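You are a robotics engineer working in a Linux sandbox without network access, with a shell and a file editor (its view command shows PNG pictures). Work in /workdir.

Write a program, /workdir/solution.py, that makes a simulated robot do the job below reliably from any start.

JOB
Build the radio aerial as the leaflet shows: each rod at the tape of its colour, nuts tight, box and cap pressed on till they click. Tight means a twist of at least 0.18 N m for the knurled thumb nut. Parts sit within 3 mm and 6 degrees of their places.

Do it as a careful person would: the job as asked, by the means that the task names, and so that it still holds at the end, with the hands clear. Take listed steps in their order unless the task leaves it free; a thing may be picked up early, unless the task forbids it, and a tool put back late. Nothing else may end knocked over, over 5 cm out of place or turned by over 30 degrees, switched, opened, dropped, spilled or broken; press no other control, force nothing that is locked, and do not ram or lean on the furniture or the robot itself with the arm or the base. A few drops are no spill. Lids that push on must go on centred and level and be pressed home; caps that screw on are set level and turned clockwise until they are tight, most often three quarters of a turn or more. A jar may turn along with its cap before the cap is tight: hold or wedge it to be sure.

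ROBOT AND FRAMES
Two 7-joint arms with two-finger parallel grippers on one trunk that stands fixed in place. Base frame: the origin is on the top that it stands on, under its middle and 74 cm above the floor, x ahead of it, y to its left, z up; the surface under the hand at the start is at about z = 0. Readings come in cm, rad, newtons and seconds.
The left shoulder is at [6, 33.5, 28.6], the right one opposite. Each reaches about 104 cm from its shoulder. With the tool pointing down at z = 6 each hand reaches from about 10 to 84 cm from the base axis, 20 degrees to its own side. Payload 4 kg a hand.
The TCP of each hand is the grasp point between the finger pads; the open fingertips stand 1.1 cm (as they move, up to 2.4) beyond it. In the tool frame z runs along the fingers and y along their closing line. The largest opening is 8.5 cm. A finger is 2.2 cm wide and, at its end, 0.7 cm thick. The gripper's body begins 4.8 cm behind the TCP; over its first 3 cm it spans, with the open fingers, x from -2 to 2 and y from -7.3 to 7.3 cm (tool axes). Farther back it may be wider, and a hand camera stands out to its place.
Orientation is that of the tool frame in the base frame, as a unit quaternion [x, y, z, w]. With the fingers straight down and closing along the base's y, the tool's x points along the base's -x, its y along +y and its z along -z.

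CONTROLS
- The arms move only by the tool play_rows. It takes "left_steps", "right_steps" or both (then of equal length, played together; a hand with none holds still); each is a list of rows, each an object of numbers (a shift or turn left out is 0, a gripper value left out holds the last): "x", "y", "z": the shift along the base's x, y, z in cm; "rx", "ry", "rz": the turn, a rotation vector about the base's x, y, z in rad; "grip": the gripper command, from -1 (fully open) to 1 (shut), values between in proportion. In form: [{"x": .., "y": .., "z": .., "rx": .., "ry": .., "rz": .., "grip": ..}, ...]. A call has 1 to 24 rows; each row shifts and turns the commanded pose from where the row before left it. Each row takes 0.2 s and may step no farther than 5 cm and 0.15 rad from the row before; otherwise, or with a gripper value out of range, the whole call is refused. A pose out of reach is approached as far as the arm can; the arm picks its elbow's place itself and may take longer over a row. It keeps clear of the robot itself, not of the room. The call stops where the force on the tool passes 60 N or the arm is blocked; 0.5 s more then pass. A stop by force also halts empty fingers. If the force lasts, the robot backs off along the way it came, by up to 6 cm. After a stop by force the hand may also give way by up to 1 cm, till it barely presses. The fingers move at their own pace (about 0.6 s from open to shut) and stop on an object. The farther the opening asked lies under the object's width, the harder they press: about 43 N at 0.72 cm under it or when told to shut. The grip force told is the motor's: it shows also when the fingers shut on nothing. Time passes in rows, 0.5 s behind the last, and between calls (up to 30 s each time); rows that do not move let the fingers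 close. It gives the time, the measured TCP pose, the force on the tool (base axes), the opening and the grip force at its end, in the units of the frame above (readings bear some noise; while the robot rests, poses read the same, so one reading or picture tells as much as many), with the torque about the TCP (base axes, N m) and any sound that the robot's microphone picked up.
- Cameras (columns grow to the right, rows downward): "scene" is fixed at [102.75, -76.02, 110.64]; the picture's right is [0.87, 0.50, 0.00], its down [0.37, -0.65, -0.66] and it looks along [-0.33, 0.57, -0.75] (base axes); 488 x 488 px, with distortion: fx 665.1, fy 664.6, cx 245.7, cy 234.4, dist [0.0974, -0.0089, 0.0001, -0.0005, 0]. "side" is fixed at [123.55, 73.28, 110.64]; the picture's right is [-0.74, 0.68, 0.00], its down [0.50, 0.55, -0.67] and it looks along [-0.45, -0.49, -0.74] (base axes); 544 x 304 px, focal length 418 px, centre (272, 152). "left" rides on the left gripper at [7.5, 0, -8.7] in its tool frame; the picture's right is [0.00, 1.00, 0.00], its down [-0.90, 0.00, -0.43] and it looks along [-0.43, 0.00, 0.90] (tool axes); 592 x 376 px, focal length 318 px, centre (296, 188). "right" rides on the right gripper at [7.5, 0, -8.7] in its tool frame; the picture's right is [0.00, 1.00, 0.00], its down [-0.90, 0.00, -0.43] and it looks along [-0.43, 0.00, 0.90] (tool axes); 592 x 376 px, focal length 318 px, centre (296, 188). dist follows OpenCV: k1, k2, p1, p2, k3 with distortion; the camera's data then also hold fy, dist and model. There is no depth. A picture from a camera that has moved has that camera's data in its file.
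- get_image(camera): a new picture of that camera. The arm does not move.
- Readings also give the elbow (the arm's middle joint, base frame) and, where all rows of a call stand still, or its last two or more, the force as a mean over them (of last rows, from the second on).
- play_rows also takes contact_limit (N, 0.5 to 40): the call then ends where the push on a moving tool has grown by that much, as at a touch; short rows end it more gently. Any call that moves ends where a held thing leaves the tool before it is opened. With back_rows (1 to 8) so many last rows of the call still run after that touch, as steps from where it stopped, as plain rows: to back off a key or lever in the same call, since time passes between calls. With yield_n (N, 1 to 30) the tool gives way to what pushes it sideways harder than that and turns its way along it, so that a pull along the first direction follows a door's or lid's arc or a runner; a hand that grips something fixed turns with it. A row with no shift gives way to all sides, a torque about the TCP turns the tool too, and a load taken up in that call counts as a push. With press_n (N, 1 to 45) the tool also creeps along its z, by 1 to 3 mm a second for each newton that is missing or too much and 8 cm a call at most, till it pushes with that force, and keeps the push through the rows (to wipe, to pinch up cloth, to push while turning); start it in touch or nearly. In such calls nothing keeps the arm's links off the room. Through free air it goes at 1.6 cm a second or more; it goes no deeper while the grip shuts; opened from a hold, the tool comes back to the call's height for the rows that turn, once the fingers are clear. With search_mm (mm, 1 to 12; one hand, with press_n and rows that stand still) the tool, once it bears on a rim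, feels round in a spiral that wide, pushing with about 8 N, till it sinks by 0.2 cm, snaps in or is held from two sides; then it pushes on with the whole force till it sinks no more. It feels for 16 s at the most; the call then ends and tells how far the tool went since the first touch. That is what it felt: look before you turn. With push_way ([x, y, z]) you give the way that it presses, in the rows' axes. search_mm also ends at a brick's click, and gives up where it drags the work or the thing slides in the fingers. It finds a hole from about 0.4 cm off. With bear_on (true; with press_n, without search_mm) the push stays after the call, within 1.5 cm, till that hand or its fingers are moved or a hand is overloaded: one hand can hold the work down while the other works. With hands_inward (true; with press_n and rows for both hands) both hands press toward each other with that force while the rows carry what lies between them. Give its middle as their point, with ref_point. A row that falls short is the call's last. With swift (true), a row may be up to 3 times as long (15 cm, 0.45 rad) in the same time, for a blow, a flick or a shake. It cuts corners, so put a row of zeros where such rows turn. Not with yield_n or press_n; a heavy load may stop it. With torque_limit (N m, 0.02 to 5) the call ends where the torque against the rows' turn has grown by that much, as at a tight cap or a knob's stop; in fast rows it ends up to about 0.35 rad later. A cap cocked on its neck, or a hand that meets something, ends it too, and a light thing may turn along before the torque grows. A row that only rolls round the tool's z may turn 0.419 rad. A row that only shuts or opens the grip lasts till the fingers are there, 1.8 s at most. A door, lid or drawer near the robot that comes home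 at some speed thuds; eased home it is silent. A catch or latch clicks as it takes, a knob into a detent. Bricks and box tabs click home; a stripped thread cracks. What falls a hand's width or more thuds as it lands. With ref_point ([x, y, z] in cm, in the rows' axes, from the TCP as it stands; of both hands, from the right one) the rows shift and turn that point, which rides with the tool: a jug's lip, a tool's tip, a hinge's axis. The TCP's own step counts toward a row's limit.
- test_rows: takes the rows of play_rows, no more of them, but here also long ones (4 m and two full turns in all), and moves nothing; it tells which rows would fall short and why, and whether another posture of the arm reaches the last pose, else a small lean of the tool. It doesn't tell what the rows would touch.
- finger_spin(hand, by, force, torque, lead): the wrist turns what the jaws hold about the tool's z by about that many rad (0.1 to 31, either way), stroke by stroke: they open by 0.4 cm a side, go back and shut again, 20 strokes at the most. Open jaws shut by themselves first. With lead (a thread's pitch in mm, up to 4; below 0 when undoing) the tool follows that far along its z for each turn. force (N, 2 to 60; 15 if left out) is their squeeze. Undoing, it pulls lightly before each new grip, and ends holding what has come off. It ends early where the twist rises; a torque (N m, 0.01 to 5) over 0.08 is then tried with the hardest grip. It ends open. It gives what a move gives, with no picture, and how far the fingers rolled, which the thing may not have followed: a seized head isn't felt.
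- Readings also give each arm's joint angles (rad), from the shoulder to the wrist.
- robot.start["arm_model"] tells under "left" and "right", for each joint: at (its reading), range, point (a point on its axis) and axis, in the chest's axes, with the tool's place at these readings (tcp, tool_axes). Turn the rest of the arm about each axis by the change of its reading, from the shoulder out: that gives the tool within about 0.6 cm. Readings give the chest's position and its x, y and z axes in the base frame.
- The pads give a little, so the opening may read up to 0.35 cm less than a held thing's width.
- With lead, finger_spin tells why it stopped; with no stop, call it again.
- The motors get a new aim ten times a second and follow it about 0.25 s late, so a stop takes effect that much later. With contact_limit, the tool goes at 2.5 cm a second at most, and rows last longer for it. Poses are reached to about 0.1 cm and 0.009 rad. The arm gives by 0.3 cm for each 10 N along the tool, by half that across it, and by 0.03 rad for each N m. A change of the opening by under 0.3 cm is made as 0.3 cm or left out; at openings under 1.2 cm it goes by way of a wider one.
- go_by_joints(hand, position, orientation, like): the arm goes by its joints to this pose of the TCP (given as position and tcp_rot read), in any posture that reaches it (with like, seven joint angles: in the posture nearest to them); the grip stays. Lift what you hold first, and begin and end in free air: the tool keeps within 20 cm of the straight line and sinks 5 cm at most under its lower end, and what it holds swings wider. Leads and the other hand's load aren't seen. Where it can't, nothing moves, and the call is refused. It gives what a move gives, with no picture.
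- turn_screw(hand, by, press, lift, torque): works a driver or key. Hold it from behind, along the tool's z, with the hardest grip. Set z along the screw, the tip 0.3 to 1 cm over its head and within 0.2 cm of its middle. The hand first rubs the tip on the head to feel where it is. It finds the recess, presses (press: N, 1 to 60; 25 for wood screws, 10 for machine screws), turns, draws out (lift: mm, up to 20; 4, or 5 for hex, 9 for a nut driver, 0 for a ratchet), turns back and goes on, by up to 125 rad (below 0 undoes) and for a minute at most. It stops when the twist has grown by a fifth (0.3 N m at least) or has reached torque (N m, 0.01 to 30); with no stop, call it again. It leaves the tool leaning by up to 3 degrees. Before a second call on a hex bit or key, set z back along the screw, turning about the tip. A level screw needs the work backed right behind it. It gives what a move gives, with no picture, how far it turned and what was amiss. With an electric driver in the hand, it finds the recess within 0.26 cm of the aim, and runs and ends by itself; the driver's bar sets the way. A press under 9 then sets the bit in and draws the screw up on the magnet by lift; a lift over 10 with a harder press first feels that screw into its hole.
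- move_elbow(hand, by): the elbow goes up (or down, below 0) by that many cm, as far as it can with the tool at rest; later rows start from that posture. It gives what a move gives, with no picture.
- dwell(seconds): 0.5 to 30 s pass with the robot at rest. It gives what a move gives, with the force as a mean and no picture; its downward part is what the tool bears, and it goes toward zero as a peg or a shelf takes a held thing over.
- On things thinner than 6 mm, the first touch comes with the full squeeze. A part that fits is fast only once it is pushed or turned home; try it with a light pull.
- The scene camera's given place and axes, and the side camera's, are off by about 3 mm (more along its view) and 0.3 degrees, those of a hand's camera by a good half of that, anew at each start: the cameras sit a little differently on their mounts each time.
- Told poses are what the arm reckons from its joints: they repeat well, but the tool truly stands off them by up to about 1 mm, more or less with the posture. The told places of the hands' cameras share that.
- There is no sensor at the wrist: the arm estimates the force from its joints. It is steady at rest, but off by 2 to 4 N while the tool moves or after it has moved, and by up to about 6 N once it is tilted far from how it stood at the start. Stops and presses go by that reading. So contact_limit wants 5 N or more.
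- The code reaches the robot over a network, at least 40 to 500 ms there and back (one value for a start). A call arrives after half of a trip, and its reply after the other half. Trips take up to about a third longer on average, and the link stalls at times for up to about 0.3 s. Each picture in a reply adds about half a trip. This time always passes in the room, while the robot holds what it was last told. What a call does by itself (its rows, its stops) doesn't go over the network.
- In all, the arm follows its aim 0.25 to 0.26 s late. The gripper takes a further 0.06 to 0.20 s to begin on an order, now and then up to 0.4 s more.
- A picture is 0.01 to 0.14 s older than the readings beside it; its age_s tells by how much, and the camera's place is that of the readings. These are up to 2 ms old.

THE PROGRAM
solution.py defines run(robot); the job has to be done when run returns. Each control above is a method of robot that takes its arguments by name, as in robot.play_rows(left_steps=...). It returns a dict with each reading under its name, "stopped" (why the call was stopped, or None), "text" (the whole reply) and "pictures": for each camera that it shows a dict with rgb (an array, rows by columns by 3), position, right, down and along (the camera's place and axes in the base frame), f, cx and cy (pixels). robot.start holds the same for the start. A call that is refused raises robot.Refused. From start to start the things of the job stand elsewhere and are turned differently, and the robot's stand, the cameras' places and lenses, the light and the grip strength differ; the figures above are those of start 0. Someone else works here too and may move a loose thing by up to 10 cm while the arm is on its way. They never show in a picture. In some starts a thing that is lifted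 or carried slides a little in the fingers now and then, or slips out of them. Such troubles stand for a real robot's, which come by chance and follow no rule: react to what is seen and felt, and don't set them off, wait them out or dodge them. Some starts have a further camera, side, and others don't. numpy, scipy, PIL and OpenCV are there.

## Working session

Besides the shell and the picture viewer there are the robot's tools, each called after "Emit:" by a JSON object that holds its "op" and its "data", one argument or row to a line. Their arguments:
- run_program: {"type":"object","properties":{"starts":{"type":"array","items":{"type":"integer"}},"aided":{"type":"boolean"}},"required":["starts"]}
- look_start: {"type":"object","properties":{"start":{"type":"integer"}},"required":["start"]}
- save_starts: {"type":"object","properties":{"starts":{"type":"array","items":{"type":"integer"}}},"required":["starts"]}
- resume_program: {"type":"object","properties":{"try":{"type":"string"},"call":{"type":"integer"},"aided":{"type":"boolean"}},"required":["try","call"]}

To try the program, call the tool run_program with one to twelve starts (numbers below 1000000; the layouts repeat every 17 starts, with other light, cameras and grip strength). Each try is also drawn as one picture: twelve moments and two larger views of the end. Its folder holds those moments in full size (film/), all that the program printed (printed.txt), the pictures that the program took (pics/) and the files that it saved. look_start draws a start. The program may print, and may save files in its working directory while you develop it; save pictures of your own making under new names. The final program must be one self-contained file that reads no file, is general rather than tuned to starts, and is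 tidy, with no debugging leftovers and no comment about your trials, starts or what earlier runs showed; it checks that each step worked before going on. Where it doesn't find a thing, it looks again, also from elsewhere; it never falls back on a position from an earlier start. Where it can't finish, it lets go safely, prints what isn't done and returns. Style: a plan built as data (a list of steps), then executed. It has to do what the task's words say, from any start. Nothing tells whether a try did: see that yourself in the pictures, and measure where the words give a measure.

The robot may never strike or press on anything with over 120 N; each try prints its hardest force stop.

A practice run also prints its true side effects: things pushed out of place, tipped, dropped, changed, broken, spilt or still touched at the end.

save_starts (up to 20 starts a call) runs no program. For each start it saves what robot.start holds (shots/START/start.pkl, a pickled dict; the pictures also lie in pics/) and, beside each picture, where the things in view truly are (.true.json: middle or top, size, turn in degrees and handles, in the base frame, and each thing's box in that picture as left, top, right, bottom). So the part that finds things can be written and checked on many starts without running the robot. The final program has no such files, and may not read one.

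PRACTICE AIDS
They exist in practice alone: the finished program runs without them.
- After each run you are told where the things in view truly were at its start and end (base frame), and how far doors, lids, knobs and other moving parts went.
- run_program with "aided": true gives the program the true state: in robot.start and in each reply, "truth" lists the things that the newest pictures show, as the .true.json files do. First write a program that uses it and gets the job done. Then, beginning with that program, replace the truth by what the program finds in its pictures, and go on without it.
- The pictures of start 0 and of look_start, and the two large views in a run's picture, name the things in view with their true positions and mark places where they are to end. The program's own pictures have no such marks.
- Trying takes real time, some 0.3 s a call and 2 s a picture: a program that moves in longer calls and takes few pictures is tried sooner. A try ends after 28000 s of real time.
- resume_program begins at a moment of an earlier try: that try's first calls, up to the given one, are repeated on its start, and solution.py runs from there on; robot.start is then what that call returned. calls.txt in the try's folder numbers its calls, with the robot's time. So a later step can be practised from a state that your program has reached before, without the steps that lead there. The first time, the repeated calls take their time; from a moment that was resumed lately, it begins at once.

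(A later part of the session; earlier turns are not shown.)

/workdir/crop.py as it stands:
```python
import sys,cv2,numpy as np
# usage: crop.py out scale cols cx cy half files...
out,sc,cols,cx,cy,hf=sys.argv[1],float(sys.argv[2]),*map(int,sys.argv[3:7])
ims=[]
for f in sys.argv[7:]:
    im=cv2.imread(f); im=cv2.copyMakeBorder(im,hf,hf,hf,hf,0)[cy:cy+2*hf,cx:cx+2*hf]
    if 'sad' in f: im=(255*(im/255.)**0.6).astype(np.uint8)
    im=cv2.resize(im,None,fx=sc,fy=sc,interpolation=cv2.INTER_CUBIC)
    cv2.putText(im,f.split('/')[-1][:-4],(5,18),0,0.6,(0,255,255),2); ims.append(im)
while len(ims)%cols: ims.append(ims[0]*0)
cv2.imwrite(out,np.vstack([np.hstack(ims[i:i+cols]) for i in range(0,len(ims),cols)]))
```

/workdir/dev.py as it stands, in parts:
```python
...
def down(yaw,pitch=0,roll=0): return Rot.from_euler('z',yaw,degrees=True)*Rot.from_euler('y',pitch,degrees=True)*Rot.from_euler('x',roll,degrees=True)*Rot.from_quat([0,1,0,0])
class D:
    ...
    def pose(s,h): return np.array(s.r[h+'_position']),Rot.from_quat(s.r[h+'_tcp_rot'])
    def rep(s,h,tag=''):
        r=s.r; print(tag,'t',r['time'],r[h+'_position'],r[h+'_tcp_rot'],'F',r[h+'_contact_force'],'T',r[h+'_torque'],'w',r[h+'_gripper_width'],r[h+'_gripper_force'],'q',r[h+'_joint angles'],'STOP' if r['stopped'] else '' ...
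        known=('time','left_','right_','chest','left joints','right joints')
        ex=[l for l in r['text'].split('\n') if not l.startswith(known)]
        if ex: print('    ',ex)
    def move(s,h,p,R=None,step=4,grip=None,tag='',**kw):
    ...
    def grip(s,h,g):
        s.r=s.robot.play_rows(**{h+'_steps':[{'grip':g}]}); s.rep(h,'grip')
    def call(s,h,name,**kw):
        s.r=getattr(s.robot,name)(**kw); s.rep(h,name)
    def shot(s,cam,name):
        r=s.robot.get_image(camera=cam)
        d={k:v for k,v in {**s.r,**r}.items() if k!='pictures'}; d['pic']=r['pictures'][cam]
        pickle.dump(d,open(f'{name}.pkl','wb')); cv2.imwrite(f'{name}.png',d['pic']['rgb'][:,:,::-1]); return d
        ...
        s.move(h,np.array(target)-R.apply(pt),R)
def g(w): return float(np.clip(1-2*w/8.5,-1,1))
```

View /workdir/view/a.png

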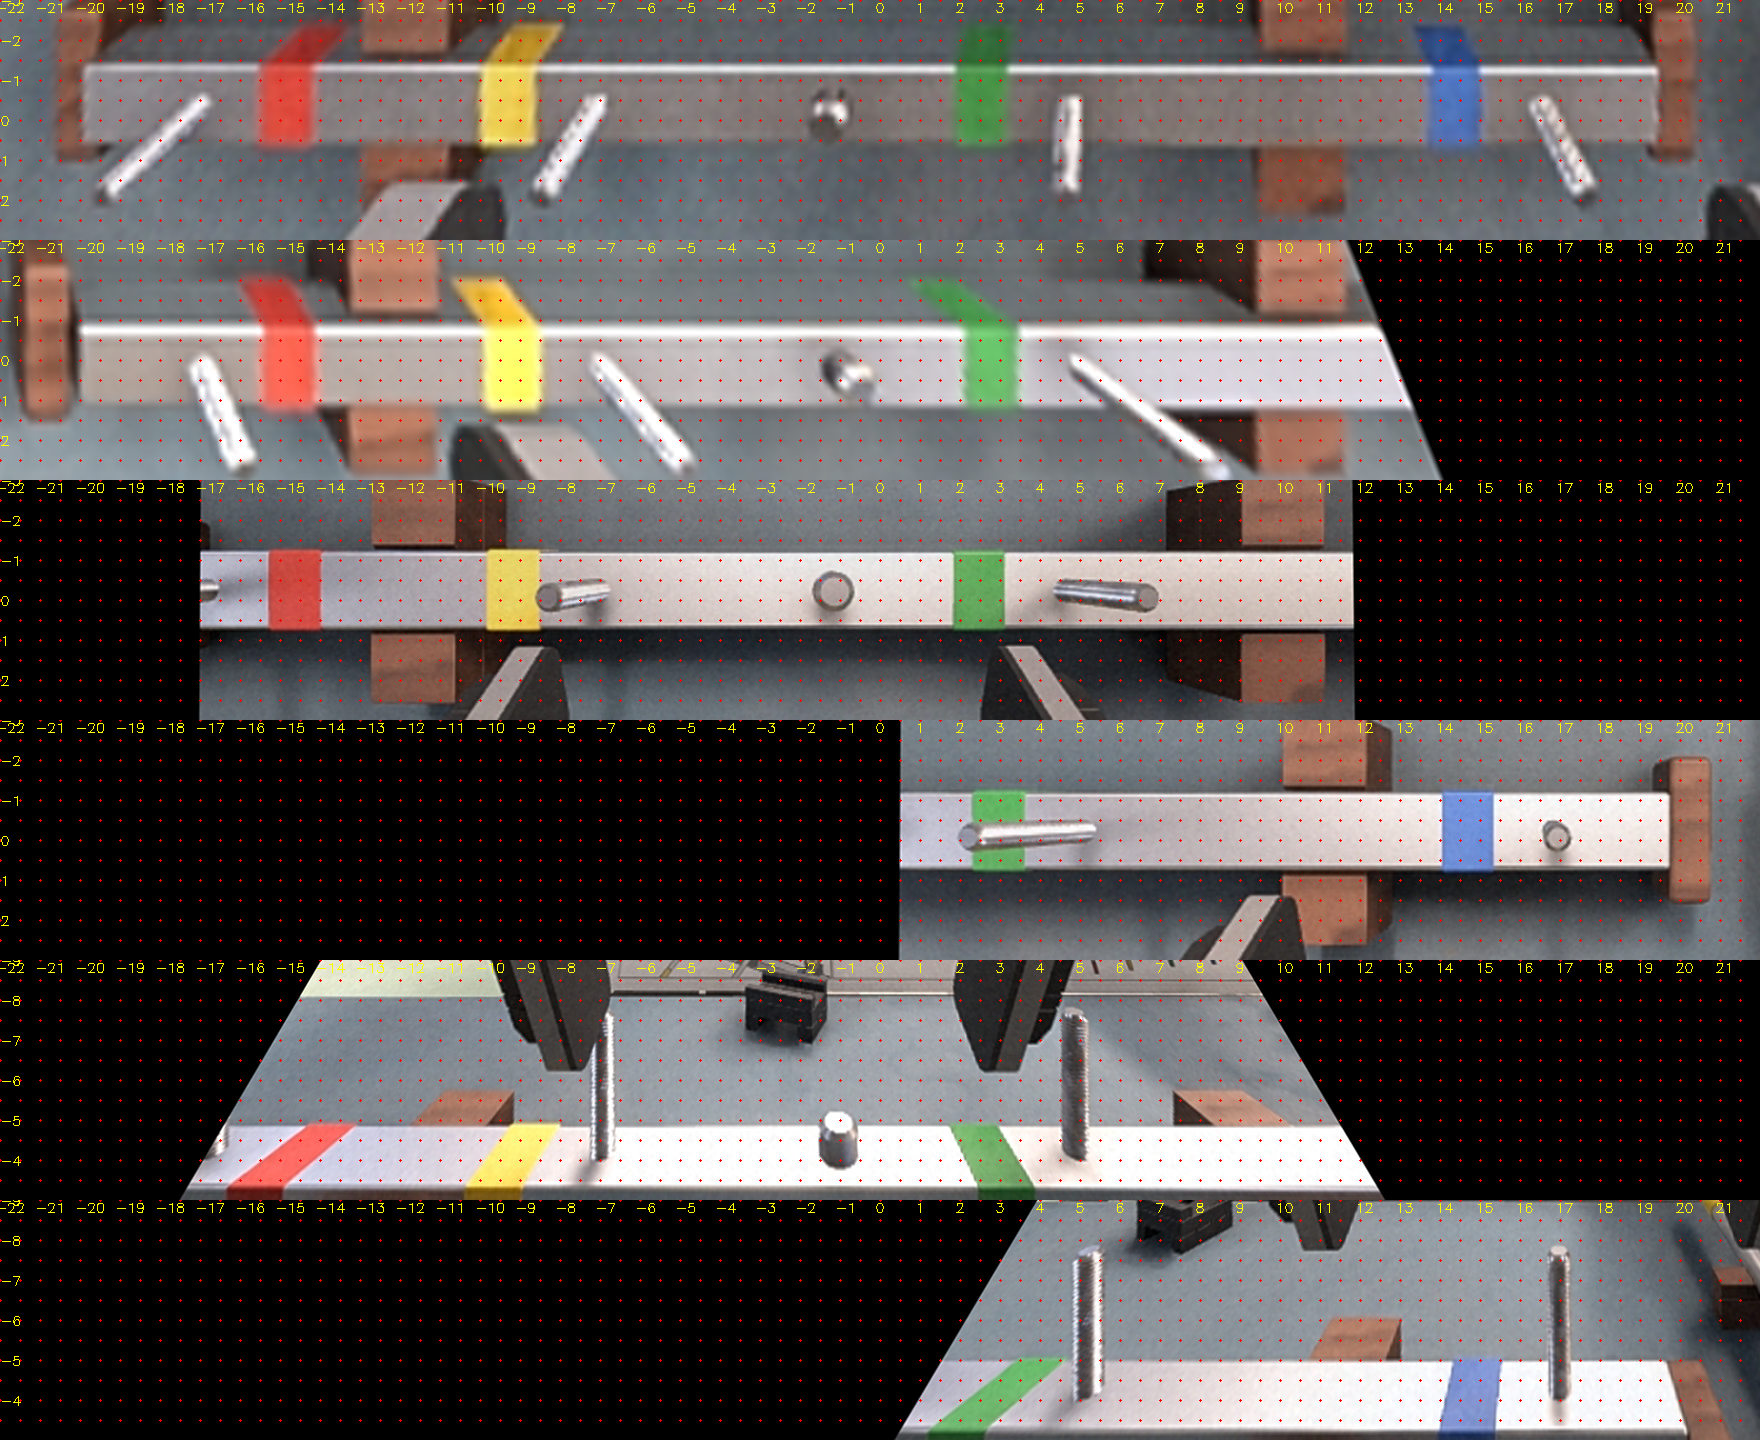

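```bash
cd /workdir; python3 - <<'E'
s=open('dev.py').read()
s=s.replace("known=('time',","known=('hardest','stops so','time',")
s=s.replace("def g(w):",'''    def truth(s,name,near):
        c=[t for t in s.r['truth'] if name in t['name']]
        if not c: print('   no truth',name); return
        t=min(c,key=lambda t:np.linalg.norm(np.array(t['centre'][:2])-near[:2])); print('   TRUTH',t['name'],t['centre'],t['yaw'],t['tilt'],t['foot_top_z']); return t
    def rows(s,h,rows,tag='',**kw):
        s.r=s.robot.play_rows(**{h+'_steps':rows},**kw); s.rep(h,'rows '+tag)
def g(w):''')
open('dev.py','w').write(s)
E
cat > solution.py <<'E'
import sys; sys.path.insert(0,'/workdir')
from dev import *
def run(robot):
    d=D(robot); h='right'
    d.move('left',[55,30,32])
    t=[73.6,-21.3]
    d.move(h,t+[12],down(-75),grip=g(4.5)); d.move(h,t+[4.6],down(-75)); d.grip(h,1); d.move(h,t+[14],down(-75))
    d.move(h,[58,-9,13],down(0)); d.shot(h,'s0'); d.truth('saddle',[58,-9])
    for off in (0,0.1,0.2,0.3,-0.1,-0.2):
        d.move(h,[58+off,-9,11.6],down(0))
        d.move(h,[58+off,-9,6.8],down(0),step=0.3,contact_limit=8,tag=f'off {off}'); d.truth('saddle',[58,-9])
        p,_=d.pose(h); d.move(h,[p[0],p[1],11.6])
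    d.move(h,[58.25,-9.2,11.6],down(0))
    d.move(h,[58.25,-9.2,6.8],down(0),step=0.3,contact_limit=6)
    d.rows(h,[{}]*3,press_n=10,search_mm=5,tag='search'); d.truth('saddle',[58,-9])
    d.shot(h,'s1')
    d.grip(h,g(4)); d.move(h,[58,-9,14],down(0)); d.shot(h,'s2'); d.truth('saddle',[58,-9])
    d.move(h,[55,-30,25],down(0))
    h='left'
    d.move(h,[58,43-1.5,14],down(0,0,15),grip=g(3)); d.shot(h,'r0')
    R=down(0,0,15); z=R.apply([0,0,1]); c=np.array([58,43,2.6])
    d.move(h,c-z*8,R); d.move(h,c-z*(2.45-0.3),R); d.shot(h,'r1'); d.grip(h,1); d.move(h,c-z*2.15+[0,0,13],R); 
    d.move(h,[58,-9,13],down(0)); d.shot(h,'r2'); d.truth('red',[58,-9])
    for off in (0,0.1,0.2,-0.1,-0.2,0):
        d.move(h,[58+off,-9,11.3],down(0))
        d.move(h,[58+off,-9,7.5],down(0),step=0.3,contact_limit=8,tag=f'off {off}'); d.truth('red',[58,-9])
        p,_=d.pose(h); d.move(h,[p[0],p[1],11.3])
    d.move(h,[58.2,-9.1,11.3],down(0))
    d.move(h,[58.2,-9.1,7.5],down(0),step=0.3,contact_limit=6)
    d.rows(h,[{}]*3,press_n=10,search_mm=5,tag='search'); d.truth('red',[58,-9]); d.shot(h,'r3')
    d.grip(h,g(3)); d.move(h,[58,-9,14],down(0)); d.shot(h,'r4'); d.truth('red',[58,-9])
    d.move(h,[55,25,30],down(0))
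    h='right'; t=[66.8,-23.4]
    d.move(h,t+[12],down(0),grip=g(4.5)); d.move(h,t+[3.7],down(0)); d.grip(h,1); d.move(h,t+[14],down(0))
    d.move(h,[58,-9,11.6],down(0)); d.shot(h,'n0'); d.truth('nut',[58,-9])
    d.move(h,[58,-9,9],down(0),step=0.3,contact_limit=6); d.truth('nut',[58,-9])
    d.rows(h,[{}]*3,press_n=6,search_mm=4,tag='search'); d.truth('nut',[58,-9])
    for i in range(5):
        d.call(h,'finger_spin',hand=h,by=31,lead=1.0,torque=0.3); d.truth('nut',[58,-9]); d.shot(h,f'n{i+1}')
E
```

```text
(no output)
```

Emit:
{"op": "run_program", "data": {
  "starts": [0],
  "aided": true
}}

```text
start 0: the program ran to its end; ended at 347 s after 86 calls; force stops 0; side effects: none; picture: runs/006_start0/film.png
truly, at the start (base frame, cm): rod saddle middle [72.6, -8.0, 2.0], turned -23.0 degrees; red-tipped rod middle [58.0, 43.0, 2.6], turned 90.0 degrees; rod saddle middle [59.2, -35.3, 1.6], turned -174.0 degrees; yellow-tipped rod middle [58.0, 33.4, 2.6], turned 90.0 degrees; rod saddle middle [73.6, -21.3, 2.0], turned 15.0 degrees; green-tipped rod middle [58.0, 47.8, 2.6], turned 90.0 degrees; rod saddle middle [45.1, 5.9, 2.0], turned -22.0 degrees; blue-tipped rod middle [58.0, 38.2, 2.6], turned 90.0 degrees; knurled thumb nut middle [66.8, -23.4, 1.6], turned 2.0 degrees; knurled thumb nut middle [57.6, -24.3, 1.6], turned 46.0 degrees; knurled thumb nut middle [52.2, -25.2, 1.6], turned -89.0 degrees; knurled thumb nut middle [30.8, -21.2, 0.7], turned -47.0 degrees; feed box middle [53.0, -31.5, 3.4], turned 90.0 degrees; weather cap middle [60.3, -30.0, 1.9], turned -145.0 degrees; aerial leaflet middle [31.1, 15.6, 13.3], turned 89.0 degrees; aerial boom middle [58.0, 8.0, 5.3], turned 90.0 degrees
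truly, at the end (base frame, cm): rod saddle middle [72.6, -8.0, 2.0], turned -23.0 degrees; red-tipped rod middle [57.9, -9.0, 5.8], turned 89.0 degrees; rod saddle middle [59.2, -35.3, 1.6], turned -174.0 degrees; yellow-tipped rod middle [58.0, 33.4, 2.6], turned 90.0 degrees; rod saddle middle [57.9, -9.1, 4.8], turned 90.0 degrees; green-tipped rod middle [58.0, 47.8, 2.6], turned 90.0 degrees; rod saddle middle [45.1, 5.9, 2.0], turned -22.0 degrees; blue-tipped rod middle [58.0, 38.2, 2.6], turned 90.0 degrees; knurled thumb nut middle [58.0, -9.1, 7.0], turned -16.0 degrees; knurled thumb nut middle [57.6, -24.3, 1.6], turned 46.0 degrees; knurled thumb nut middle [52.2, -25.2, 1.6], turned -89.0 degrees; knurled thumb nut middle [30.8, -21.2, 0.7], turned -47.0 degrees; feed box middle [53.0, -31.5, 3.4], turned 90.0 degrees; weather cap middle [60.3, -30.0, 1.9], turned -145.0 degrees; aerial boom middle [58.0, 7.9, 5.3], turned 90.0 degrees; aerial board middle [58.0, 8.0, 2.1], turned 90.0 degrees
ded pose now lies on the row's line, as far along as the tool got"]
   TRUTH knurled thumb nut [58.0, -8.8, 8.8] 2.0 1 [8.1, 9.5]
rows search t 147.2 [58.03, -9.01, 9.59] [0.0, 1.0, 0.0, -0.001] F [-0.7, 0.2, 2.1] T [0.03, -0.17, 0.11] w 2.69 43.0 q [0.122, 0.913, -0.616, 1.299, 0.538, 1.098, 2.342] STOP stopped in row 3 (right hand): it sank and bears again, or is held from two sides; the commanded pose is now the measured one
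     ['the right tool went since the first touch: [0.02, -0.2, -1.2]', 'stopped in row 3 (right hand): it sank and bears again, or is held from two sides; the commanded pose is now the measured one']
   TRUTH knurled thumb nut [58.0, -9.0, 7.6] 2.0 0 [6.9, 8.3]
finger_spin t 212.4 [58.0, -8.99, 9.39] [-0.42, 0.907, -0.002, 0.003] F [-0.3, -0.1, -0.3] T [-0.11, 0.03, -0.05] w 4.08 0.1 q [0.754, 0.874, 0.618, 1.346, -0.524, 1.077, -2.337]  
     ['fingers rolled: 17.977', 'strokes: 6']
   TRUTH knurled thumb nut [58.0, -9.0, 7.3] 52.0 0 [6.6, 8.0]
finger_spin t 285.1 [57.98, -9.13, 9.36] [-0.168, 0.986, 0.005, 0.003] F [-1.4, -0.4, 0.6] T [0.19, -0.28, -0.01] w 4.08 0.0 q [0.784, 0.894, 0.702, 1.351, -0.607, 1.107, -2.803]  
     ['fingers rolled: 16.232', 'strokes: 6']
   TRUTH knurled thumb nut [57.9, -9.1, 7.0] -157.0 0 [6.3, 7.7]
finger_spin t 322.0 [57.98, -9.14, 9.31] [0.976, -0.217, 0.003, -0.004] F [-1.1, 1.6, 1.0] T [-0.31, -0.17, -0.07] w 4.0 0.1 q [0.489, 0.813, 0.117, 1.339, -0.108, 0.986, -0.787] STOP the twist at the wrist rose to the torque asked for
     ['fingers rolled: 3.543', 'strokes: 4', 'stopped: the twist at the wrist rose to the torque asked for']
   TRUTH knurled thumb nut [58.0, -9.1, 7.0] -10.0 0 [6.3, 7.7]
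finger_spin t 334.3 [57.99, -9.13, 9.31] [0.971, -0.238, 0.003, -0.003] F [-1.5, 0.0, -0.1] T [0.04, -0.26, 0.04] w 3.93 0.0 q [0.497, 0.815, 0.131, 1.339, -0.115, 0.988, -0.827] STOP the twist at the wrist rose to the torque asked for
     ['fingers rolled: 0.035', 'strokes: 2', 'stopped: the twist at the wrist rose to the torque asked for']
   TRUTH knurled thumb nut [58.0, -9.1, 7.0] -13.0 0 [6.3, 7.7]
finger_spin t 346.5 [58.03, -9.16, 9.3] [0.964, -0.267, 0.004, -0.002] F [-2.1, -0.1, 0.5] T [0.09, -0.31, 0.11] w 3.93 0.0 q [0.51, 0.815, 0.148, 1.337, -0.126, 0.99, -0.878] STOP the twist at the wrist rose to the torque asked for
     ['fingers rolled: 0.017', 'strokes: 2', 'stopped: the twist at the wrist rose to the torque asked for']
   TRUTH knurled thumb nut [58.0, -9.1, 7.0] -16.0 0 [6.3, 7.7]
```

```bash
cd /workdir; P=runs/006_start0; cut -c1-330 $P/printed.txt | sed -E 's/ q \[[^]]*\]//; s/; the commanded pose.*//' | grep -E "off|TRUTH|search|grip|STOP|went" | grep -v "^     \[.stopped" | head -70;  python3 crop.py view/a.png 2.2 4 296 230 95 $P/s[0-2].png $P/r[0-4].png $P/n[0-3].png
```

```text
grip t 7.2 [73.57, -21.37, 4.6] [0.608, 0.794, 0.001, -0.001] F [-0.3, -1.8, 0.7] T [0.28, -0.02, 0.05] w 2.6 43.2  
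   TRUTH rod saddle [58.0, -9.0, 10.4] 90.0 0 [9.3, 11.5]
move off 0 t 17.8 [58.0, -9.0, 7.37] [0.0, 1.0, 0.0, -0.002] F [-2.7, 1.1, 0.2] T [-0.27, -0.43, -0.05] w 2.6 42.3 STOP stopped in row 17 (right hand): the force on the tool changed by as much as was asked
   TRUTH rod saddle [58.0, -9.0, 4.8] 90.0 0 [3.7, 5.9]
move off 0.1 t 24.2 [58.11, -8.99, 7.39] [0.0, 1.0, 0.0, -0.002] F [-1.4, 0.3, 1.4] T [-0.07, -0.16, 0.03] w 2.6 42.5 STOP stopped in row 16 (right hand): the force on the tool changed by as much as was asked
   TRUTH rod saddle [58.1, -9.0, 4.8] 90.0 0 [3.7, 5.9]
move off 0.2 t 28.4 [58.31, -8.92, 11.0] [0.0, 1.0, -0.003, 0.003] F [-0.9, 1.5, 1.6] T [-0.26, -0.24, 0.06] w 2.6 42.9 STOP stopped in row 5 (right hand): the force on the tool changed by as much as was asked
   TRUTH rod saddle [58.3, -8.9, 8.4] 90.0 0 [7.3, 9.5]
move off 0.3 t 32.4 [58.33, -8.93, 10.98] [0.0, 1.0, 0.001, 0.0] F [0.9, -0.2, 2.5] T [0.08, 0.01, -0.04] w 2.6 43.1 STOP stopped in row 5 (right hand): the force on the tool changed by as much as was asked
   TRUTH rod saddle [58.3, -8.9, 8.4] 90.0 0 [7.3, 9.5]
move off -0.1 t 38.9 [57.94, -9.02, 7.39] [0.0, 1.0, 0.001, 0.0] F [0.4, -0.8, 0.9] T [0.06, -0.22, 0.06] w 2.6 42.4 STOP stopped in row 17 (right hand): the force on the tool changed by as much as was asked
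   TRUTH rod saddle [57.9, -9.0, 4.8] 90.0 0 [3.7, 5.9]
move off -0.2 t 45.5 [57.95, -9.01, 7.4] [0.0, 1.0, -0.002, -0.003] F [-0.4, 0.4, 2.0] T [0.02, -0.12, 0.12] w 2.6 43.3 STOP stopped in row 16 (right hand): the force on the tool changed by as much as was asked
   TRUTH rod saddle [57.9, -9.0, 4.8] 90.0 0 [3.7, 5.9]
move  t 49.5 [58.34, -9.15, 10.98] [0.0, 1.0, 0.001, 0.001] F [-1.7, -1.1, 2.6] T [0.04, -0.28, 0.15] w 2.6 42.2 STOP stopped in row 4 (right hand): the force on the tool changed by as much as was asked
rows search t 61.4 [57.86, -9.05, 7.42] [-0.001, 1.0, 0.002, 0.008] F [-2.2, 0.1, 1.5] T [0.0, -0.38, 0.12] w 2.6 43.2 STOP stopped in row 3 (right hand): it sank and bears again, or is held from two sides
     ['the right tool went since the first touch: [-0.5, 0.12, -3.57]', 'stopped in row 3 (right hand): it sank and bears again, or is held from two sides
   TRUTH rod saddle [57.9, -9.0, 4.8] 90.0 1 [3.7, 6.0]
grip t 63.1 [57.89, -9.08, 7.37] [0.0, 1.0, 0.002, 0.008] F [-2.6, -0.1, 0.2] T [0.0, -0.41, 0.12] w 4.0 0.0  
   TRUTH rod saddle [57.9, -9.0, 4.8] 90.0 0 [3.7, 5.9]
grip t 73.7 [57.88, 42.45, 4.7] [0.002, 0.991, 0.131, 0.003] F [0.0, 0.8, -0.8] T [0.12, -0.09, -0.21] w 1.39 42.4  
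   TRUTH red-tipped rod [58.2, -9.0, 10.8] 90.0 0 [10.2, 11.4]
move off 0 t 82.7 [58.06, -9.03, 10.81] [-0.002, 1.0, 0.003, -0.002] F [0.8, 0.8, 1.5] T [0.11, 0.21, -0.02] w 1.39 43.0 STOP stopped in row 5 (left hand): the force on the tool changed by as much as was asked
   TRUTH red-tipped rod [58.2, -9.0, 8.6] 90.0 1 [7.9, 9.3]
move off 0.1 t 86.9 [58.17, -9.13, 10.81] [0.0, 1.0, -0.002, 0.004] F [0.8, 1.6, 2.8] T [-0.15, 0.11, -0.19] w 1.39 42.9 STOP stopped in row 6 (left hand): the force on the tool changed by as much as was asked
   TRUTH red-tipped rod [58.3, -9.1, 8.6] 90.0 0 [8.1, 9.2]
move off 0.2 t 91.1 [58.3, -9.11, 10.83] [0.0, 1.0, -0.002, -0.001] F [2.2, 1.0, 3.2] T [-0.04, 0.19, -0.14] w 1.39 43.1 STOP stopped in row 6 (left hand): the force on the tool changed by as much as was asked
   TRUTH red-tipped rod [58.4, -9.1, 8.6] 90.0 1 [7.9, 9.3]
move off -0.1 t 96.7 [57.92, -9.0, 8.34] [0.0, 1.0, 0.0, 0.002] F [0.4, 0.9, 1.2] T [0.06, 0.04, -0.17] w 1.39 42.7 STOP stopped in row 13 (left hand): the force on the tool changed by as much as was asked
   TRUTH red-tipped rod [58.1, -9.0, 6.1] 90.0 0 [5.6, 6.7]
move off -0.2 t 102.5 [57.83, -8.98, 8.33] [0.0, 1.0, -0.003, 0.0] F [1.0, 2.1, 2.3] T [-0.17, 0.26, -0.09] w 1.39 43.0 STOP stopped in row 14 (left hand): the force on the tool changed by as much as was asked
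   TRUTH red-tipped rod [58.0, -8.9, 6.1] 90.0 1 [5.5, 6.8]
move off 0 t 107.4 [58.03, -8.93, 10.8] [0.0, 1.0, -0.001, -0.001] F [1.7, 0.5, -0.5] T [0.11, 0.14, -0.31] w 1.39 43.3 STOP stopped in row 5 (left hand): the force on the tool changed by as much as was asked
   TRUTH red-tipped rod [58.2, -8.9, 8.6] 90.0 1 [7.9, 9.3]
move  t 112.0 [58.26, -9.12, 10.8] [0.0, 1.0, 0.002, 0.003] F [1.2, 0.7, 0.0] T [0.09, 0.09, -0.26] w 1.39 43.2 STOP stopped in row 5 (left hand): the force on the tool changed by as much as was asked
rows search t 124.1 [57.87, -9.37, 8.11] [-0.003, 1.0, 0.005, 0.001] F [1.0, 0.8, 0.7] T [0.08, 0.26, -0.14] w 1.39 42.8 STOP stopped in row 3 (left hand): it sank and bears again, or is held from two sides
     ['the left tool went since the first touch: [-0.4, -0.24, -2.69]', 'stopped in row 3 (left hand): it sank and bears again, or is held from two sides
   TRUTH red-tipped rod [58.0, -9.3, 5.9] 90.0 1 [5.3, 6.5]
grip t 125.8 [57.86, -9.37, 8.07] [-0.003, 1.0, 0.005, 0.001] F [1.8, -0.1, -0.1] T [0.16, 0.31, -0.15] w 2.96 0.0  
   TRUTH red-tipped rod [58.0, -9.3, 5.5] 90.0 4 [4.9, 6.1]
grip t 137.3 [66.81, -23.4, 3.65] [0.0, 1.0, 0.001, 0.001] F [-1.9, 0.4, 3.5] T [-0.16, -0.39, 0.1] w 2.69 42.6  
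   TRUTH knurled thumb nut [57.9, -9.0, 9.6] 2.0 0 [8.9, 10.3]
move  t 143.4 [57.99, -8.81, 10.79] [-0.001, 1.0, 0.0, 0.002] F [-1.2, 1.0, 3.4] T [-0.07, -0.24, -0.19] w 2.69 42.8 STOP stopped in row 7 (right hand): the force on the tool changed by as much as was asked
   TRUTH knurled thumb nut [58.0, -8.8, 8.8] 2.0 1 [8.1, 9.5]
rows search t 147.2 [58.03, -9.01, 9.59] [0.0, 1.0, 0.0, -0.001] F [-0.7, 0.2, 2.1] T [0.03, -0.17, 0.11] w 2.69 43.0 STOP stopped in row 3 (right hand): it sank and bears again, or is held from two sides
     ['the right tool went since the first touch: [0.02, -0.2, -1.2]', 'stopped in row 3 (right hand): it sank and bears again, or is held from two sides
   TRUTH knurled thumb nut [58.0, -9.0, 7.6] 2.0 0 [6.9, 8.3]
   TRUTH knurled thumb nut [58.0, -9.0, 7.3] 52.0 0 [6.6, 8.0]
   TRUTH knurled thumb nut [57.9, -9.1, 7.0] -157.0 0 [6.3, 7.7]
finger_spin t 322.0 [57.98, -9.14, 9.31] [0.976, -0.217, 0.003, -0.004] F [-1.1, 1.6, 1.0] T [-0.31, -0.17, -0.07] w 4.0 0.1 STOP the twist at the wrist rose to the torque asked for
   TRUTH knurled thumb nut [58.0, -9.1, 7.0] -10.0 0 [6.3, 7.7]
finger_spin t 334.3 [57.99, -9.13, 9.31] [0.971, -0.238, 0.003, -0.003] F [-1.5, 0.0, -0.1] T [0.04, -0.26, 0.04] w 3.93 0.0 STOP the twist at the wrist rose to the torque asked for
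   TRUTH knurled thumb nut [58.0, -9.1, 7.0] -13.0 0 [6.3, 7.7]
finger_spin t 346.5 [58.03, -9.16, 9.3] [0.964, -0.267, 0.004, -0.002] F [-2.1, -0.1, 0.5] T [0.09, -0.31, 0.11] w 3.93 0.0 STOP the twist at the wrist rose to the torque asked for
   TRUTH knurled thumb nut [58.0, -9.1, 7.0] -16.0 0 [6.3, 7.7]
```

View /workdir/view/a.png

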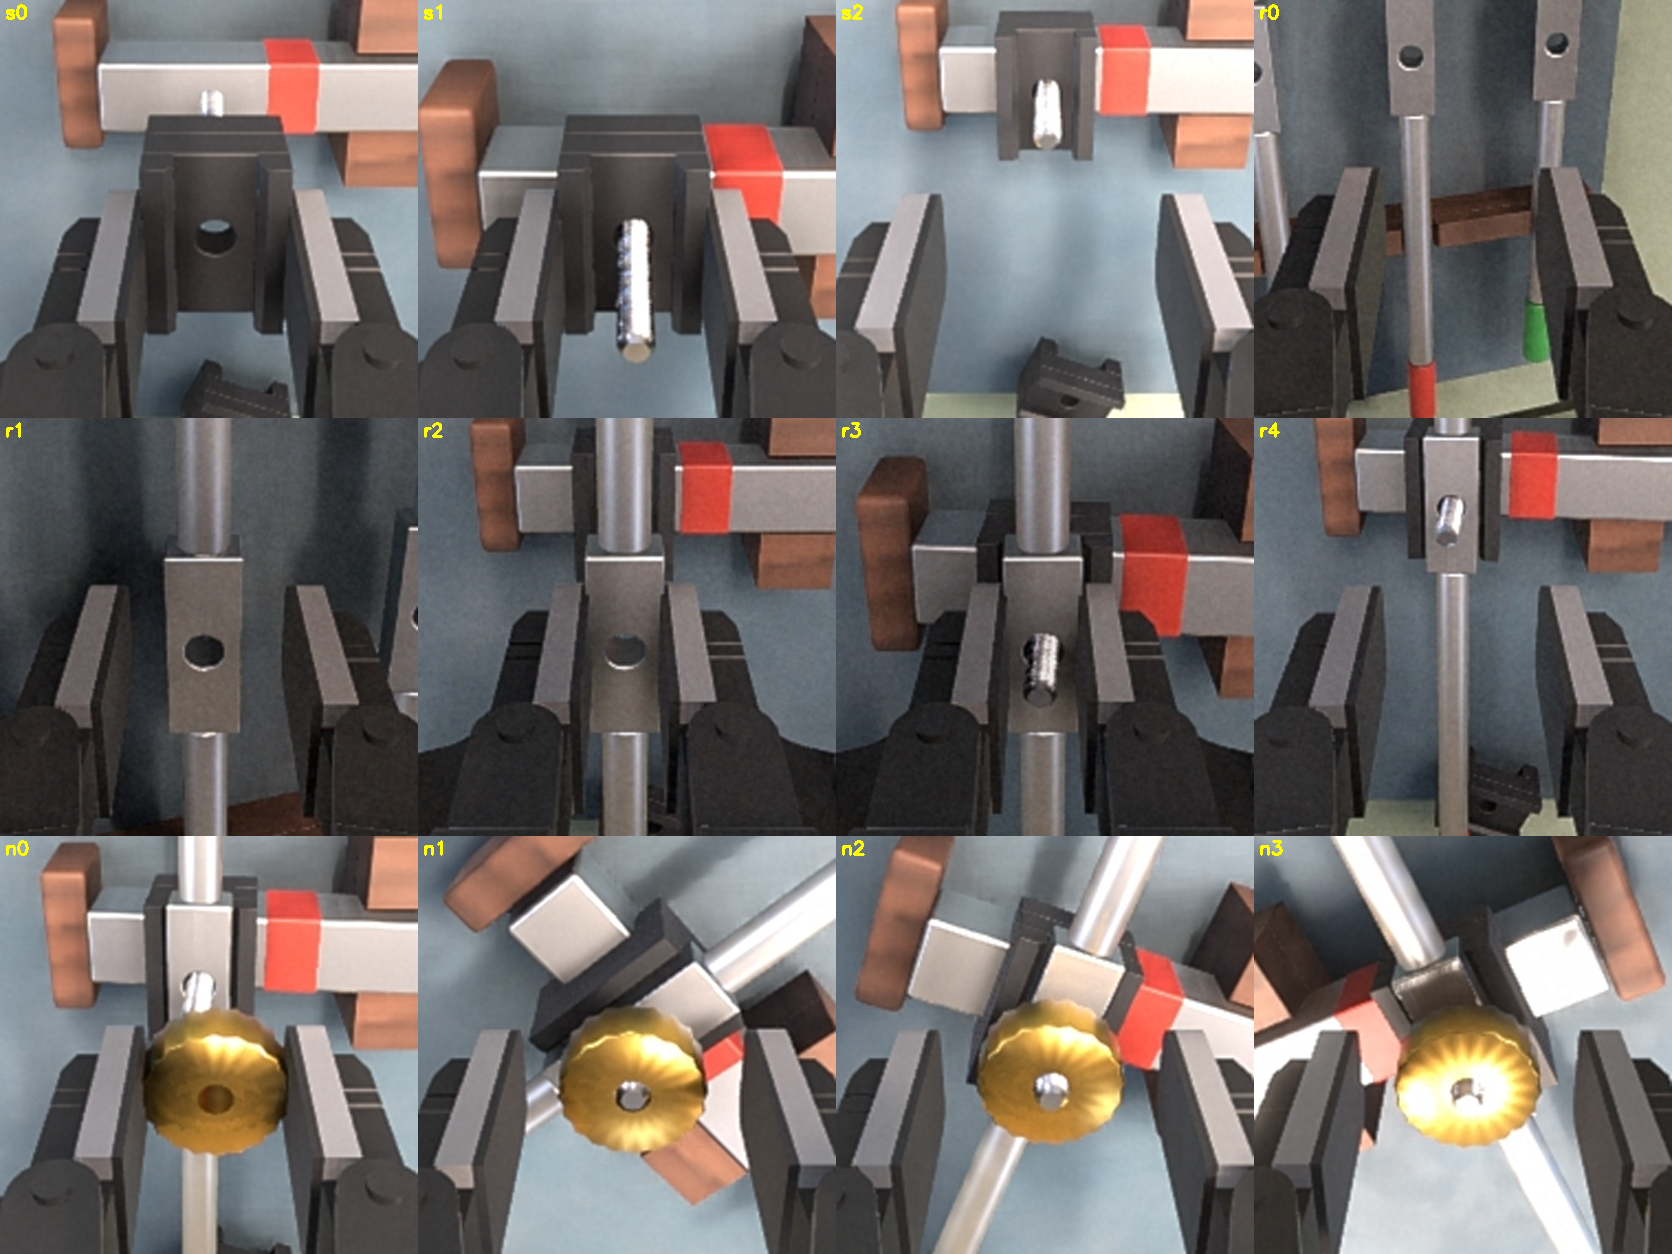

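View /workdir/runs/006_start0/film.png

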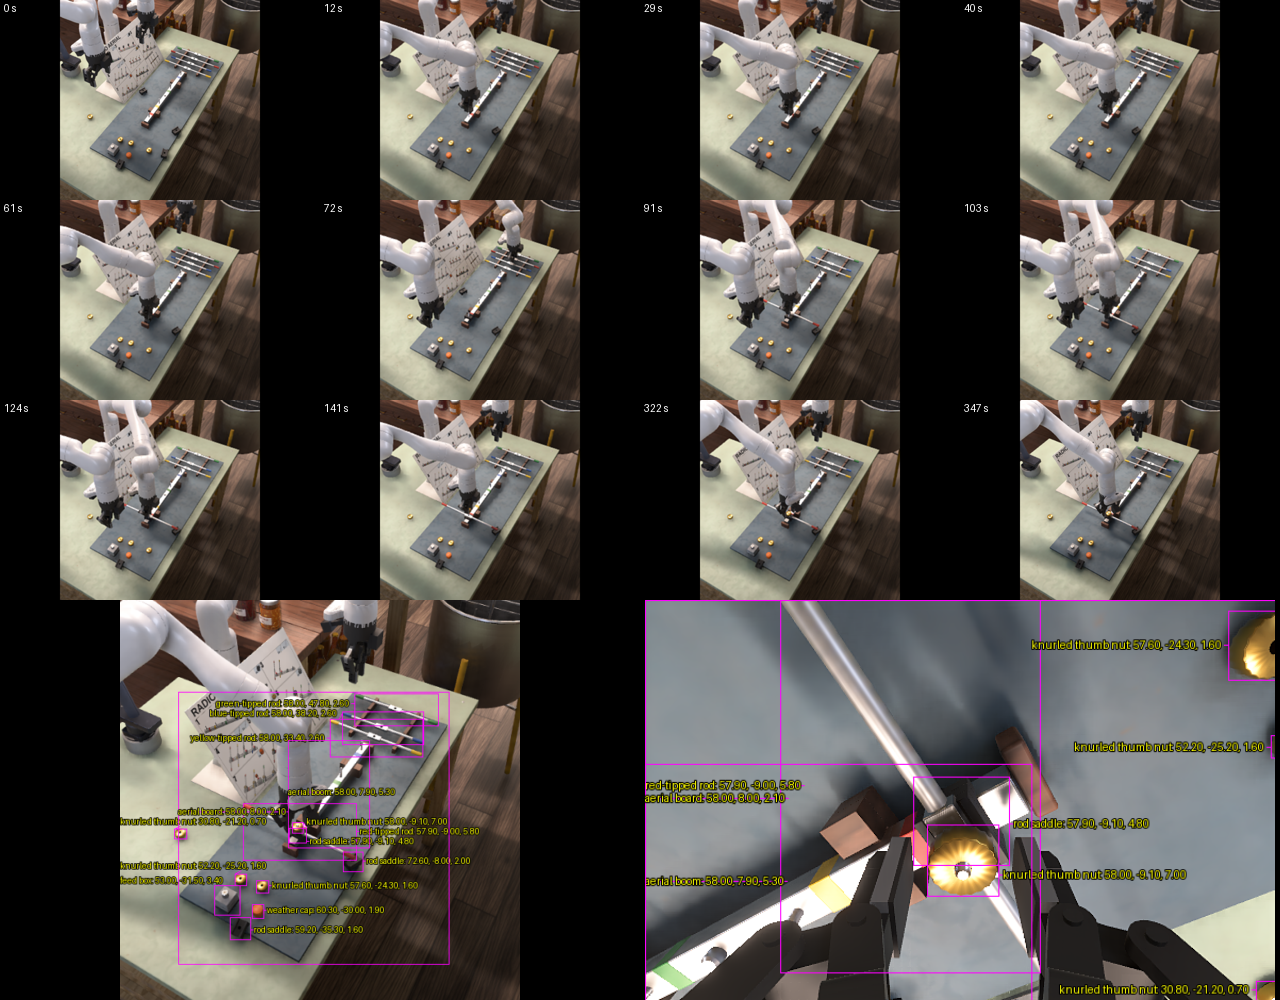

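```bash
cd /workdir; python3 - <<'E'
import pickle
for n in ['s0','s1','s2','r2','r3','r4','n0','n1','n2','n3']:
    d=pickle.load(open(f'runs/006_start0/{n}.pkl','rb'))
    print(n,[(t['centre'],t['yaw'],t['tilt'],t['foot_top_z']) for t in d['truth'] if 'boom' in t['name']])
E
grep -n "" runs/006_start0/calls.txt | tail -32 | tr '\n' ';'
```

```text
s0 [([58.0, 8.0, 5.3], 90.0, 0, [2.5, 8.1])]
s1 [([58.0, 8.0, 5.3], 90.0, 0, [2.5, 8.1])]
s2 [([58.0, 8.0, 5.3], 90.0, 0, [2.5, 8.1])]
r2 [([58.0, 8.0, 5.3], 90.0, 0, [2.5, 8.1])]
r3 [([58.1, 7.8, 6.2], 89.0, 4, [2.0, 10.4])]
r4 [([58.1, 7.7, 6.2], 89.0, 4, [2.0, 10.4])]
n0 [([58.1, 7.7, 6.2], 89.0, 4, [2.0, 10.4])]
n1 [([58.0, 8.0, 5.3], 90.0, 0, [2.5, 8.1])]
n2 [([58.0, 7.9, 5.3], 90.0, 0, [2.5, 8.1])]
n3 [([58.0, 7.9, 5.3], 90.0, 0, [2.5, 8.1])]
55:55 98.8 s play_rows;56:56 102.5 s play_rows;57:57 103.7 s play_rows;58:58 105.5 s play_rows;59:59 107.4 s play_rows;60:60 108.5 s play_rows;61:61 110.2 s play_rows;62:62 112.0 s play_rows;63:63 124.1 s play_rows;64:64 124.4 s get_image;65:65 125.8 s play_rows;66:66 127.1 s play_rows;67:67 127.4 s get_image;68:68 130.6 s play_rows;69:69 133.2 s play_rows;70:70 135.4 s play_rows;71:71 137.3 s play_rows;72:72 138.9 s play_rows;73:73 140.7 s play_rows;74:74 141.1 s get_image;75:75 143.4 s play_rows;76:76 147.2 s play_rows;77:77 212.4 s finger_spin;78:78 212.7 s get_image;79:79 285.1 s finger_spin;80:80 285.5 s get_image;81:81 322.0 s finger_spin;82:82 322.4 s get_image;83:83 334.3 s finger_spin;84:84 334.6 s get_image;85:85 346.5 s finger_spin;86:86 346.9 s get_image;
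```

```bash
cd /workdir; cat > solution.py <<'E'
import sys; sys.path.insert(0,'/workdir')
from dev import *
import time
def run(robot):
    d=D(robot); h='right'; t0=time.time()
    d.move('left',[55,35,32])
    r=robot.test_rows(right_steps=[{'x':40,'y':10,'z':-25}]); print(r)
    r=robot.test_rows(right_steps=[{'x':10,'y':10,'z':-25},{'rz':1.5},{'rz':-3},{'rz':-3}]); print(r)
    t=[53,-31.5]
    d.move(h,t+[12],down(-90),grip=g(5)); d.move(h,t+[5.3],down(-90)); d.grip(h,1); d.move(h,t+[14],down(-90))
    d.move(h,[58,7,14],down(-90)); d.shot(h,'b0'); d.truth('box',[58,7])
    d.move(h,[58,7,10.5],down(-90))
    d.move(h,[58,7,7],down(-90),step=0.3,contact_limit=6); d.truth('box',[58,7])
    for f in (8,15,25,35,45):
        d.rows(h,[{}]*5,press_n=f,tag=f'press {f}'); d.truth('box',[58,7]); print([k for k in d.r if not k.startswith(('left','right'))])
        if 'click' in d.r['text']: print(d.r['text']); break
    d.shot(h,'b1')
    d.grip(h,g(5)); d.move(h,[58,7,15],down(-90)); d.shot(h,'b2'); d.truth('box',[58,7]); d.truth('boom',[58,7])
    t=[60.3,-30]
    d.move(h,t+[14],down(-90),grip=g(4)); d.move(h,t+[4.1],down(-90)); d.grip(h,1); d.move(h,t+[14],down(-90))
    d.move(h,[58,7,14],down(-90)); d.shot(h,'c0'); d.truth('cap',[58,7])
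    d.move(h,[58,7,12.5],down(-90))
    d.move(h,[58,7,9],down(-90),step=0.3,contact_limit=6); d.truth('cap',[58,7])
    for f in (8,15,25,35,45):
        d.rows(h,[{}]*5,press_n=f,tag=f'press {f}'); d.truth('cap',[58,7])
        if 'click' in d.r['text']: break
    d.shot(h,'c1')
    d.grip(h,g(4)); d.move(h,[58,7,15],down(-90)); d.shot(h,'c2'); d.truth('cap',[58,7]); d.truth('boom',[58,7])
    # tipping
    d.move(h,[58,-9,12],down(0),grip=1); d.move(h,[58,-9,10.8],down(0))
    for i in range(8):
        d.rows(h,[{'z':-0.1},{},{},{}]); d.truth('boom',[58,7])
    d.move(h,[58,-9,13]); d.truth('boom',[58,7])
    print(time.time()-t0)
E
```

```text
(no output)
```

Emit:
{"op": "run_program", "data": {
  "starts": [0],
  "aided": true
}}

```text
start 0: the program ran to its end; ended at 79 s after 48 calls; force stops 0; side effects: none; picture: runs/007_start0/film.png
truly, at the start (base frame, cm): rod saddle middle [72.6, -8.0, 2.0], turned -23.0 degrees; red-tipped rod middle [58.0, 43.0, 2.6], turned 90.0 degrees; rod saddle middle [59.2, -35.3, 1.6], turned -174.0 degrees; yellow-tipped rod middle [58.0, 33.4, 2.6], turned 90.0 degrees; rod saddle middle [73.6, -21.3, 2.0], turned 15.0 degrees; green-tipped rod middle [58.0, 47.8, 2.6], turned 90.0 degrees; rod saddle middle [45.1, 5.9, 2.0], turned -22.0 degrees; blue-tipped rod middle [58.0, 38.2, 2.6], turned 90.0 degrees; knurled thumb nut middle [66.8, -23.4, 1.6], turned 2.0 degrees; knurled thumb nut middle [57.6, -24.3, 1.6], turned 46.0 degrees; knurled thumb nut middle [52.2, -25.2, 1.6], turned -89.0 degrees; knurled thumb nut middle [30.8, -21.2, 0.7], turned -47.0 degrees; feed box middle [53.0, -31.5, 3.4], turned 90.0 degrees; weather cap middle [60.3, -30.0, 1.9], turned -145.0 degrees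; aerial leaflet middle [31.1, 15.6, 13.3], turned 89.0 degrees; aerial boom middle [58.0, 8.0, 5.3], turned 90.0 degrees
truly, at the end (base frame, cm): rod saddle middle [72.6, -8.0, 2.0], turned -23.0 degrees; red-tipped rod middle [58.0, 43.0, 2.6], turned 90.0 degrees; rod saddle middle [59.2, -35.3, 1.6], turned -174.0 degrees; yellow-tipped rod middle [58.0, 33.4, 2.6], turned 90.0 degrees; rod saddle middle [73.6, -21.3, 2.0], turned 15.0 degrees; green-tipped rod middle [58.0, 47.8, 2.6], turned 90.0 degrees; rod saddle middle [45.1, 5.9, 2.0], turned -22.0 degrees; blue-tipped rod middle [58.0, 38.2, 2.6], turned 90.0 degrees; knurled thumb nut middle [66.8, -23.4, 1.6], turned 2.0 degrees; knurled thumb nut middle [57.6, -24.3, 1.6], turned 46.0 degrees; knurled thumb nut middle [52.2, -25.2, 1.6], turned -89.0 degrees; knurled thumb nut middle [30.8, -21.2, 0.7], turned -47.0 degrees; feed box middle [58.0, 7.0, 6.2], turned 90.0 degrees; weather cap middle [58.0, 7.0, 8.3], turned -142.0 degrees; aerial boom middle [58.0, 8.0, 5.3], turned 90.0 degrees; aerial board middle [58.0, 8.0, 2.1], turned 90.0 degrees
H weather cap [58.0, 7.0, 8.3] -142.0 0 [7.3, 9.2]
   TRUTH aerial boom [58.0, 8.0, 5.3] 90.0 0 [2.5, 8.1]
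move  t 63.6 [57.97, -9.0, 12.03] [-0.003, 1.0, -0.001, 0.002] F [-0.5, 0.1, 1.7] T [0.0, 0.03, -0.09] w 0.0 29.4 q [0.106, 0.888, -0.661, 1.278, 0.552, 1.152, 2.339]  
move  t 64.6 [58.08, -8.99, 10.7] [0.002, 1.0, 0.001, -0.004] F [-2.3, 0.3, -0.5] T [0.09, -0.41, 0.19] w 0.0 28.8 q [0.108, 0.913, -0.656, 1.274, 0.553, 1.141, 2.335]  
rows  t 66.3 [58.03, -8.98, 10.64] [0.002, 1.0, 0.001, -0.004] F [-2.7, -1.1, 0.3] T [0.24, -0.46, 0.25] w 0.0 29.2 q [0.108, 0.913, -0.656, 1.278, 0.553, 1.136, 2.334]  
   TRUTH aerial boom [58.0, 8.0, 5.3] 90.0 0 [2.5, 8.1]
rows  t 67.9 [58.01, -8.98, 10.54] [0.002, 1.0, 0.001, -0.004] F [-2.0, -1.6, 1.0] T [0.36, -0.3, 0.15] w 0.0 29.0 q [0.108, 0.915, -0.654, 1.279, 0.553, 1.134, 2.332]  
   TRUTH aerial boom [58.0, 8.0, 5.3] 90.0 0 [2.5, 8.1]
rows  t 69.5 [58.03, -8.97, 10.5] [0.002, 1.0, 0.001, -0.004] F [-1.2, -0.4, 2.9] T [0.3, -0.22, 0.1] w 0.0 27.9 q [0.108, 0.915, -0.654, 1.279, 0.555, 1.133, 2.332]  
   TRUTH aerial boom [58.0, 8.0, 5.3] 90.0 0 [2.5, 8.1]
rows  t 71.2 [58.03, -8.97, 10.5] [0.002, 1.0, 0.001, -0.004] F [-1.6, -0.4, 4.0] T [0.27, -0.21, 0.11] w 0.0 28.9 q [0.108, 0.915, -0.654, 1.279, 0.555, 1.133, 2.332]  
   TRUTH aerial boom [58.0, 8.0, 5.3] 90.0 0 [2.5, 8.1]
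rows  t 72.8 [58.06, -8.96, 10.5] [0.003, 1.0, 0.001, -0.004] F [-1.7, -0.8, 5.6] T [0.28, -0.19, 0.1] w 0.0 29.2 q [0.108, 0.915, -0.654, 1.279, 0.555, 1.133, 2.332]  
   TRUTH aerial boom [58.0, 8.0, 5.3] 90.0 0 [2.5, 8.1]
rows  t 74.4 [58.11, -8.94, 10.49] [0.003, 1.0, 0.001, -0.004] F [-2.0, -1.1, 7.4] T [0.37, -0.16, 0.1] w 0.0 29.6 q [0.108, 0.916, -0.654, 1.278, 0.555, 1.133, 2.332]  
   TRUTH aerial boom [58.0, 8.0, 5.3] 90.0 0 [2.5, 8.1]
rows  t 76.1 [58.12, -8.95, 10.49] [0.003, 1.0, 0.002, -0.001] F [-2.0, -1.3, 10.1] T [0.18, -0.28, 0.08] w 0.0 28.9 q [0.108, 0.913, -0.653, 1.285, 0.557, 1.126, 2.328]  
   TRUTH aerial boom [58.0, 8.0, 5.3] 90.0 0 [2.5, 8.1]
rows  t 77.7 [58.14, -8.95, 10.47] [0.003, 1.0, 0.002, -0.001] F [-1.8, -2.3, 10.4] T [0.35, -0.23, 0.14] w 0.0 32.5 q [0.108, 0.913, -0.653, 1.285, 0.559, 1.124, 2.328]  
   TRUTH aerial boom [58.0, 8.0, 5.3] 90.0 0 [2.5, 8.1]
move  t 78.8 [57.9, -8.99, 12.4] [0.003, 1.0, 0.002, -0.003] F [-1.2, -0.8, 2.1] T [0.01, -0.45, 0.01] w 0.0 28.7 q [0.105, 0.888, -0.665, 1.269, 0.541, 1.168, 2.339]  
   TRUTH aerial boom [58.0, 8.0, 5.3] 90.0 0 [2.5, 8.1]
137.17329239845276
```

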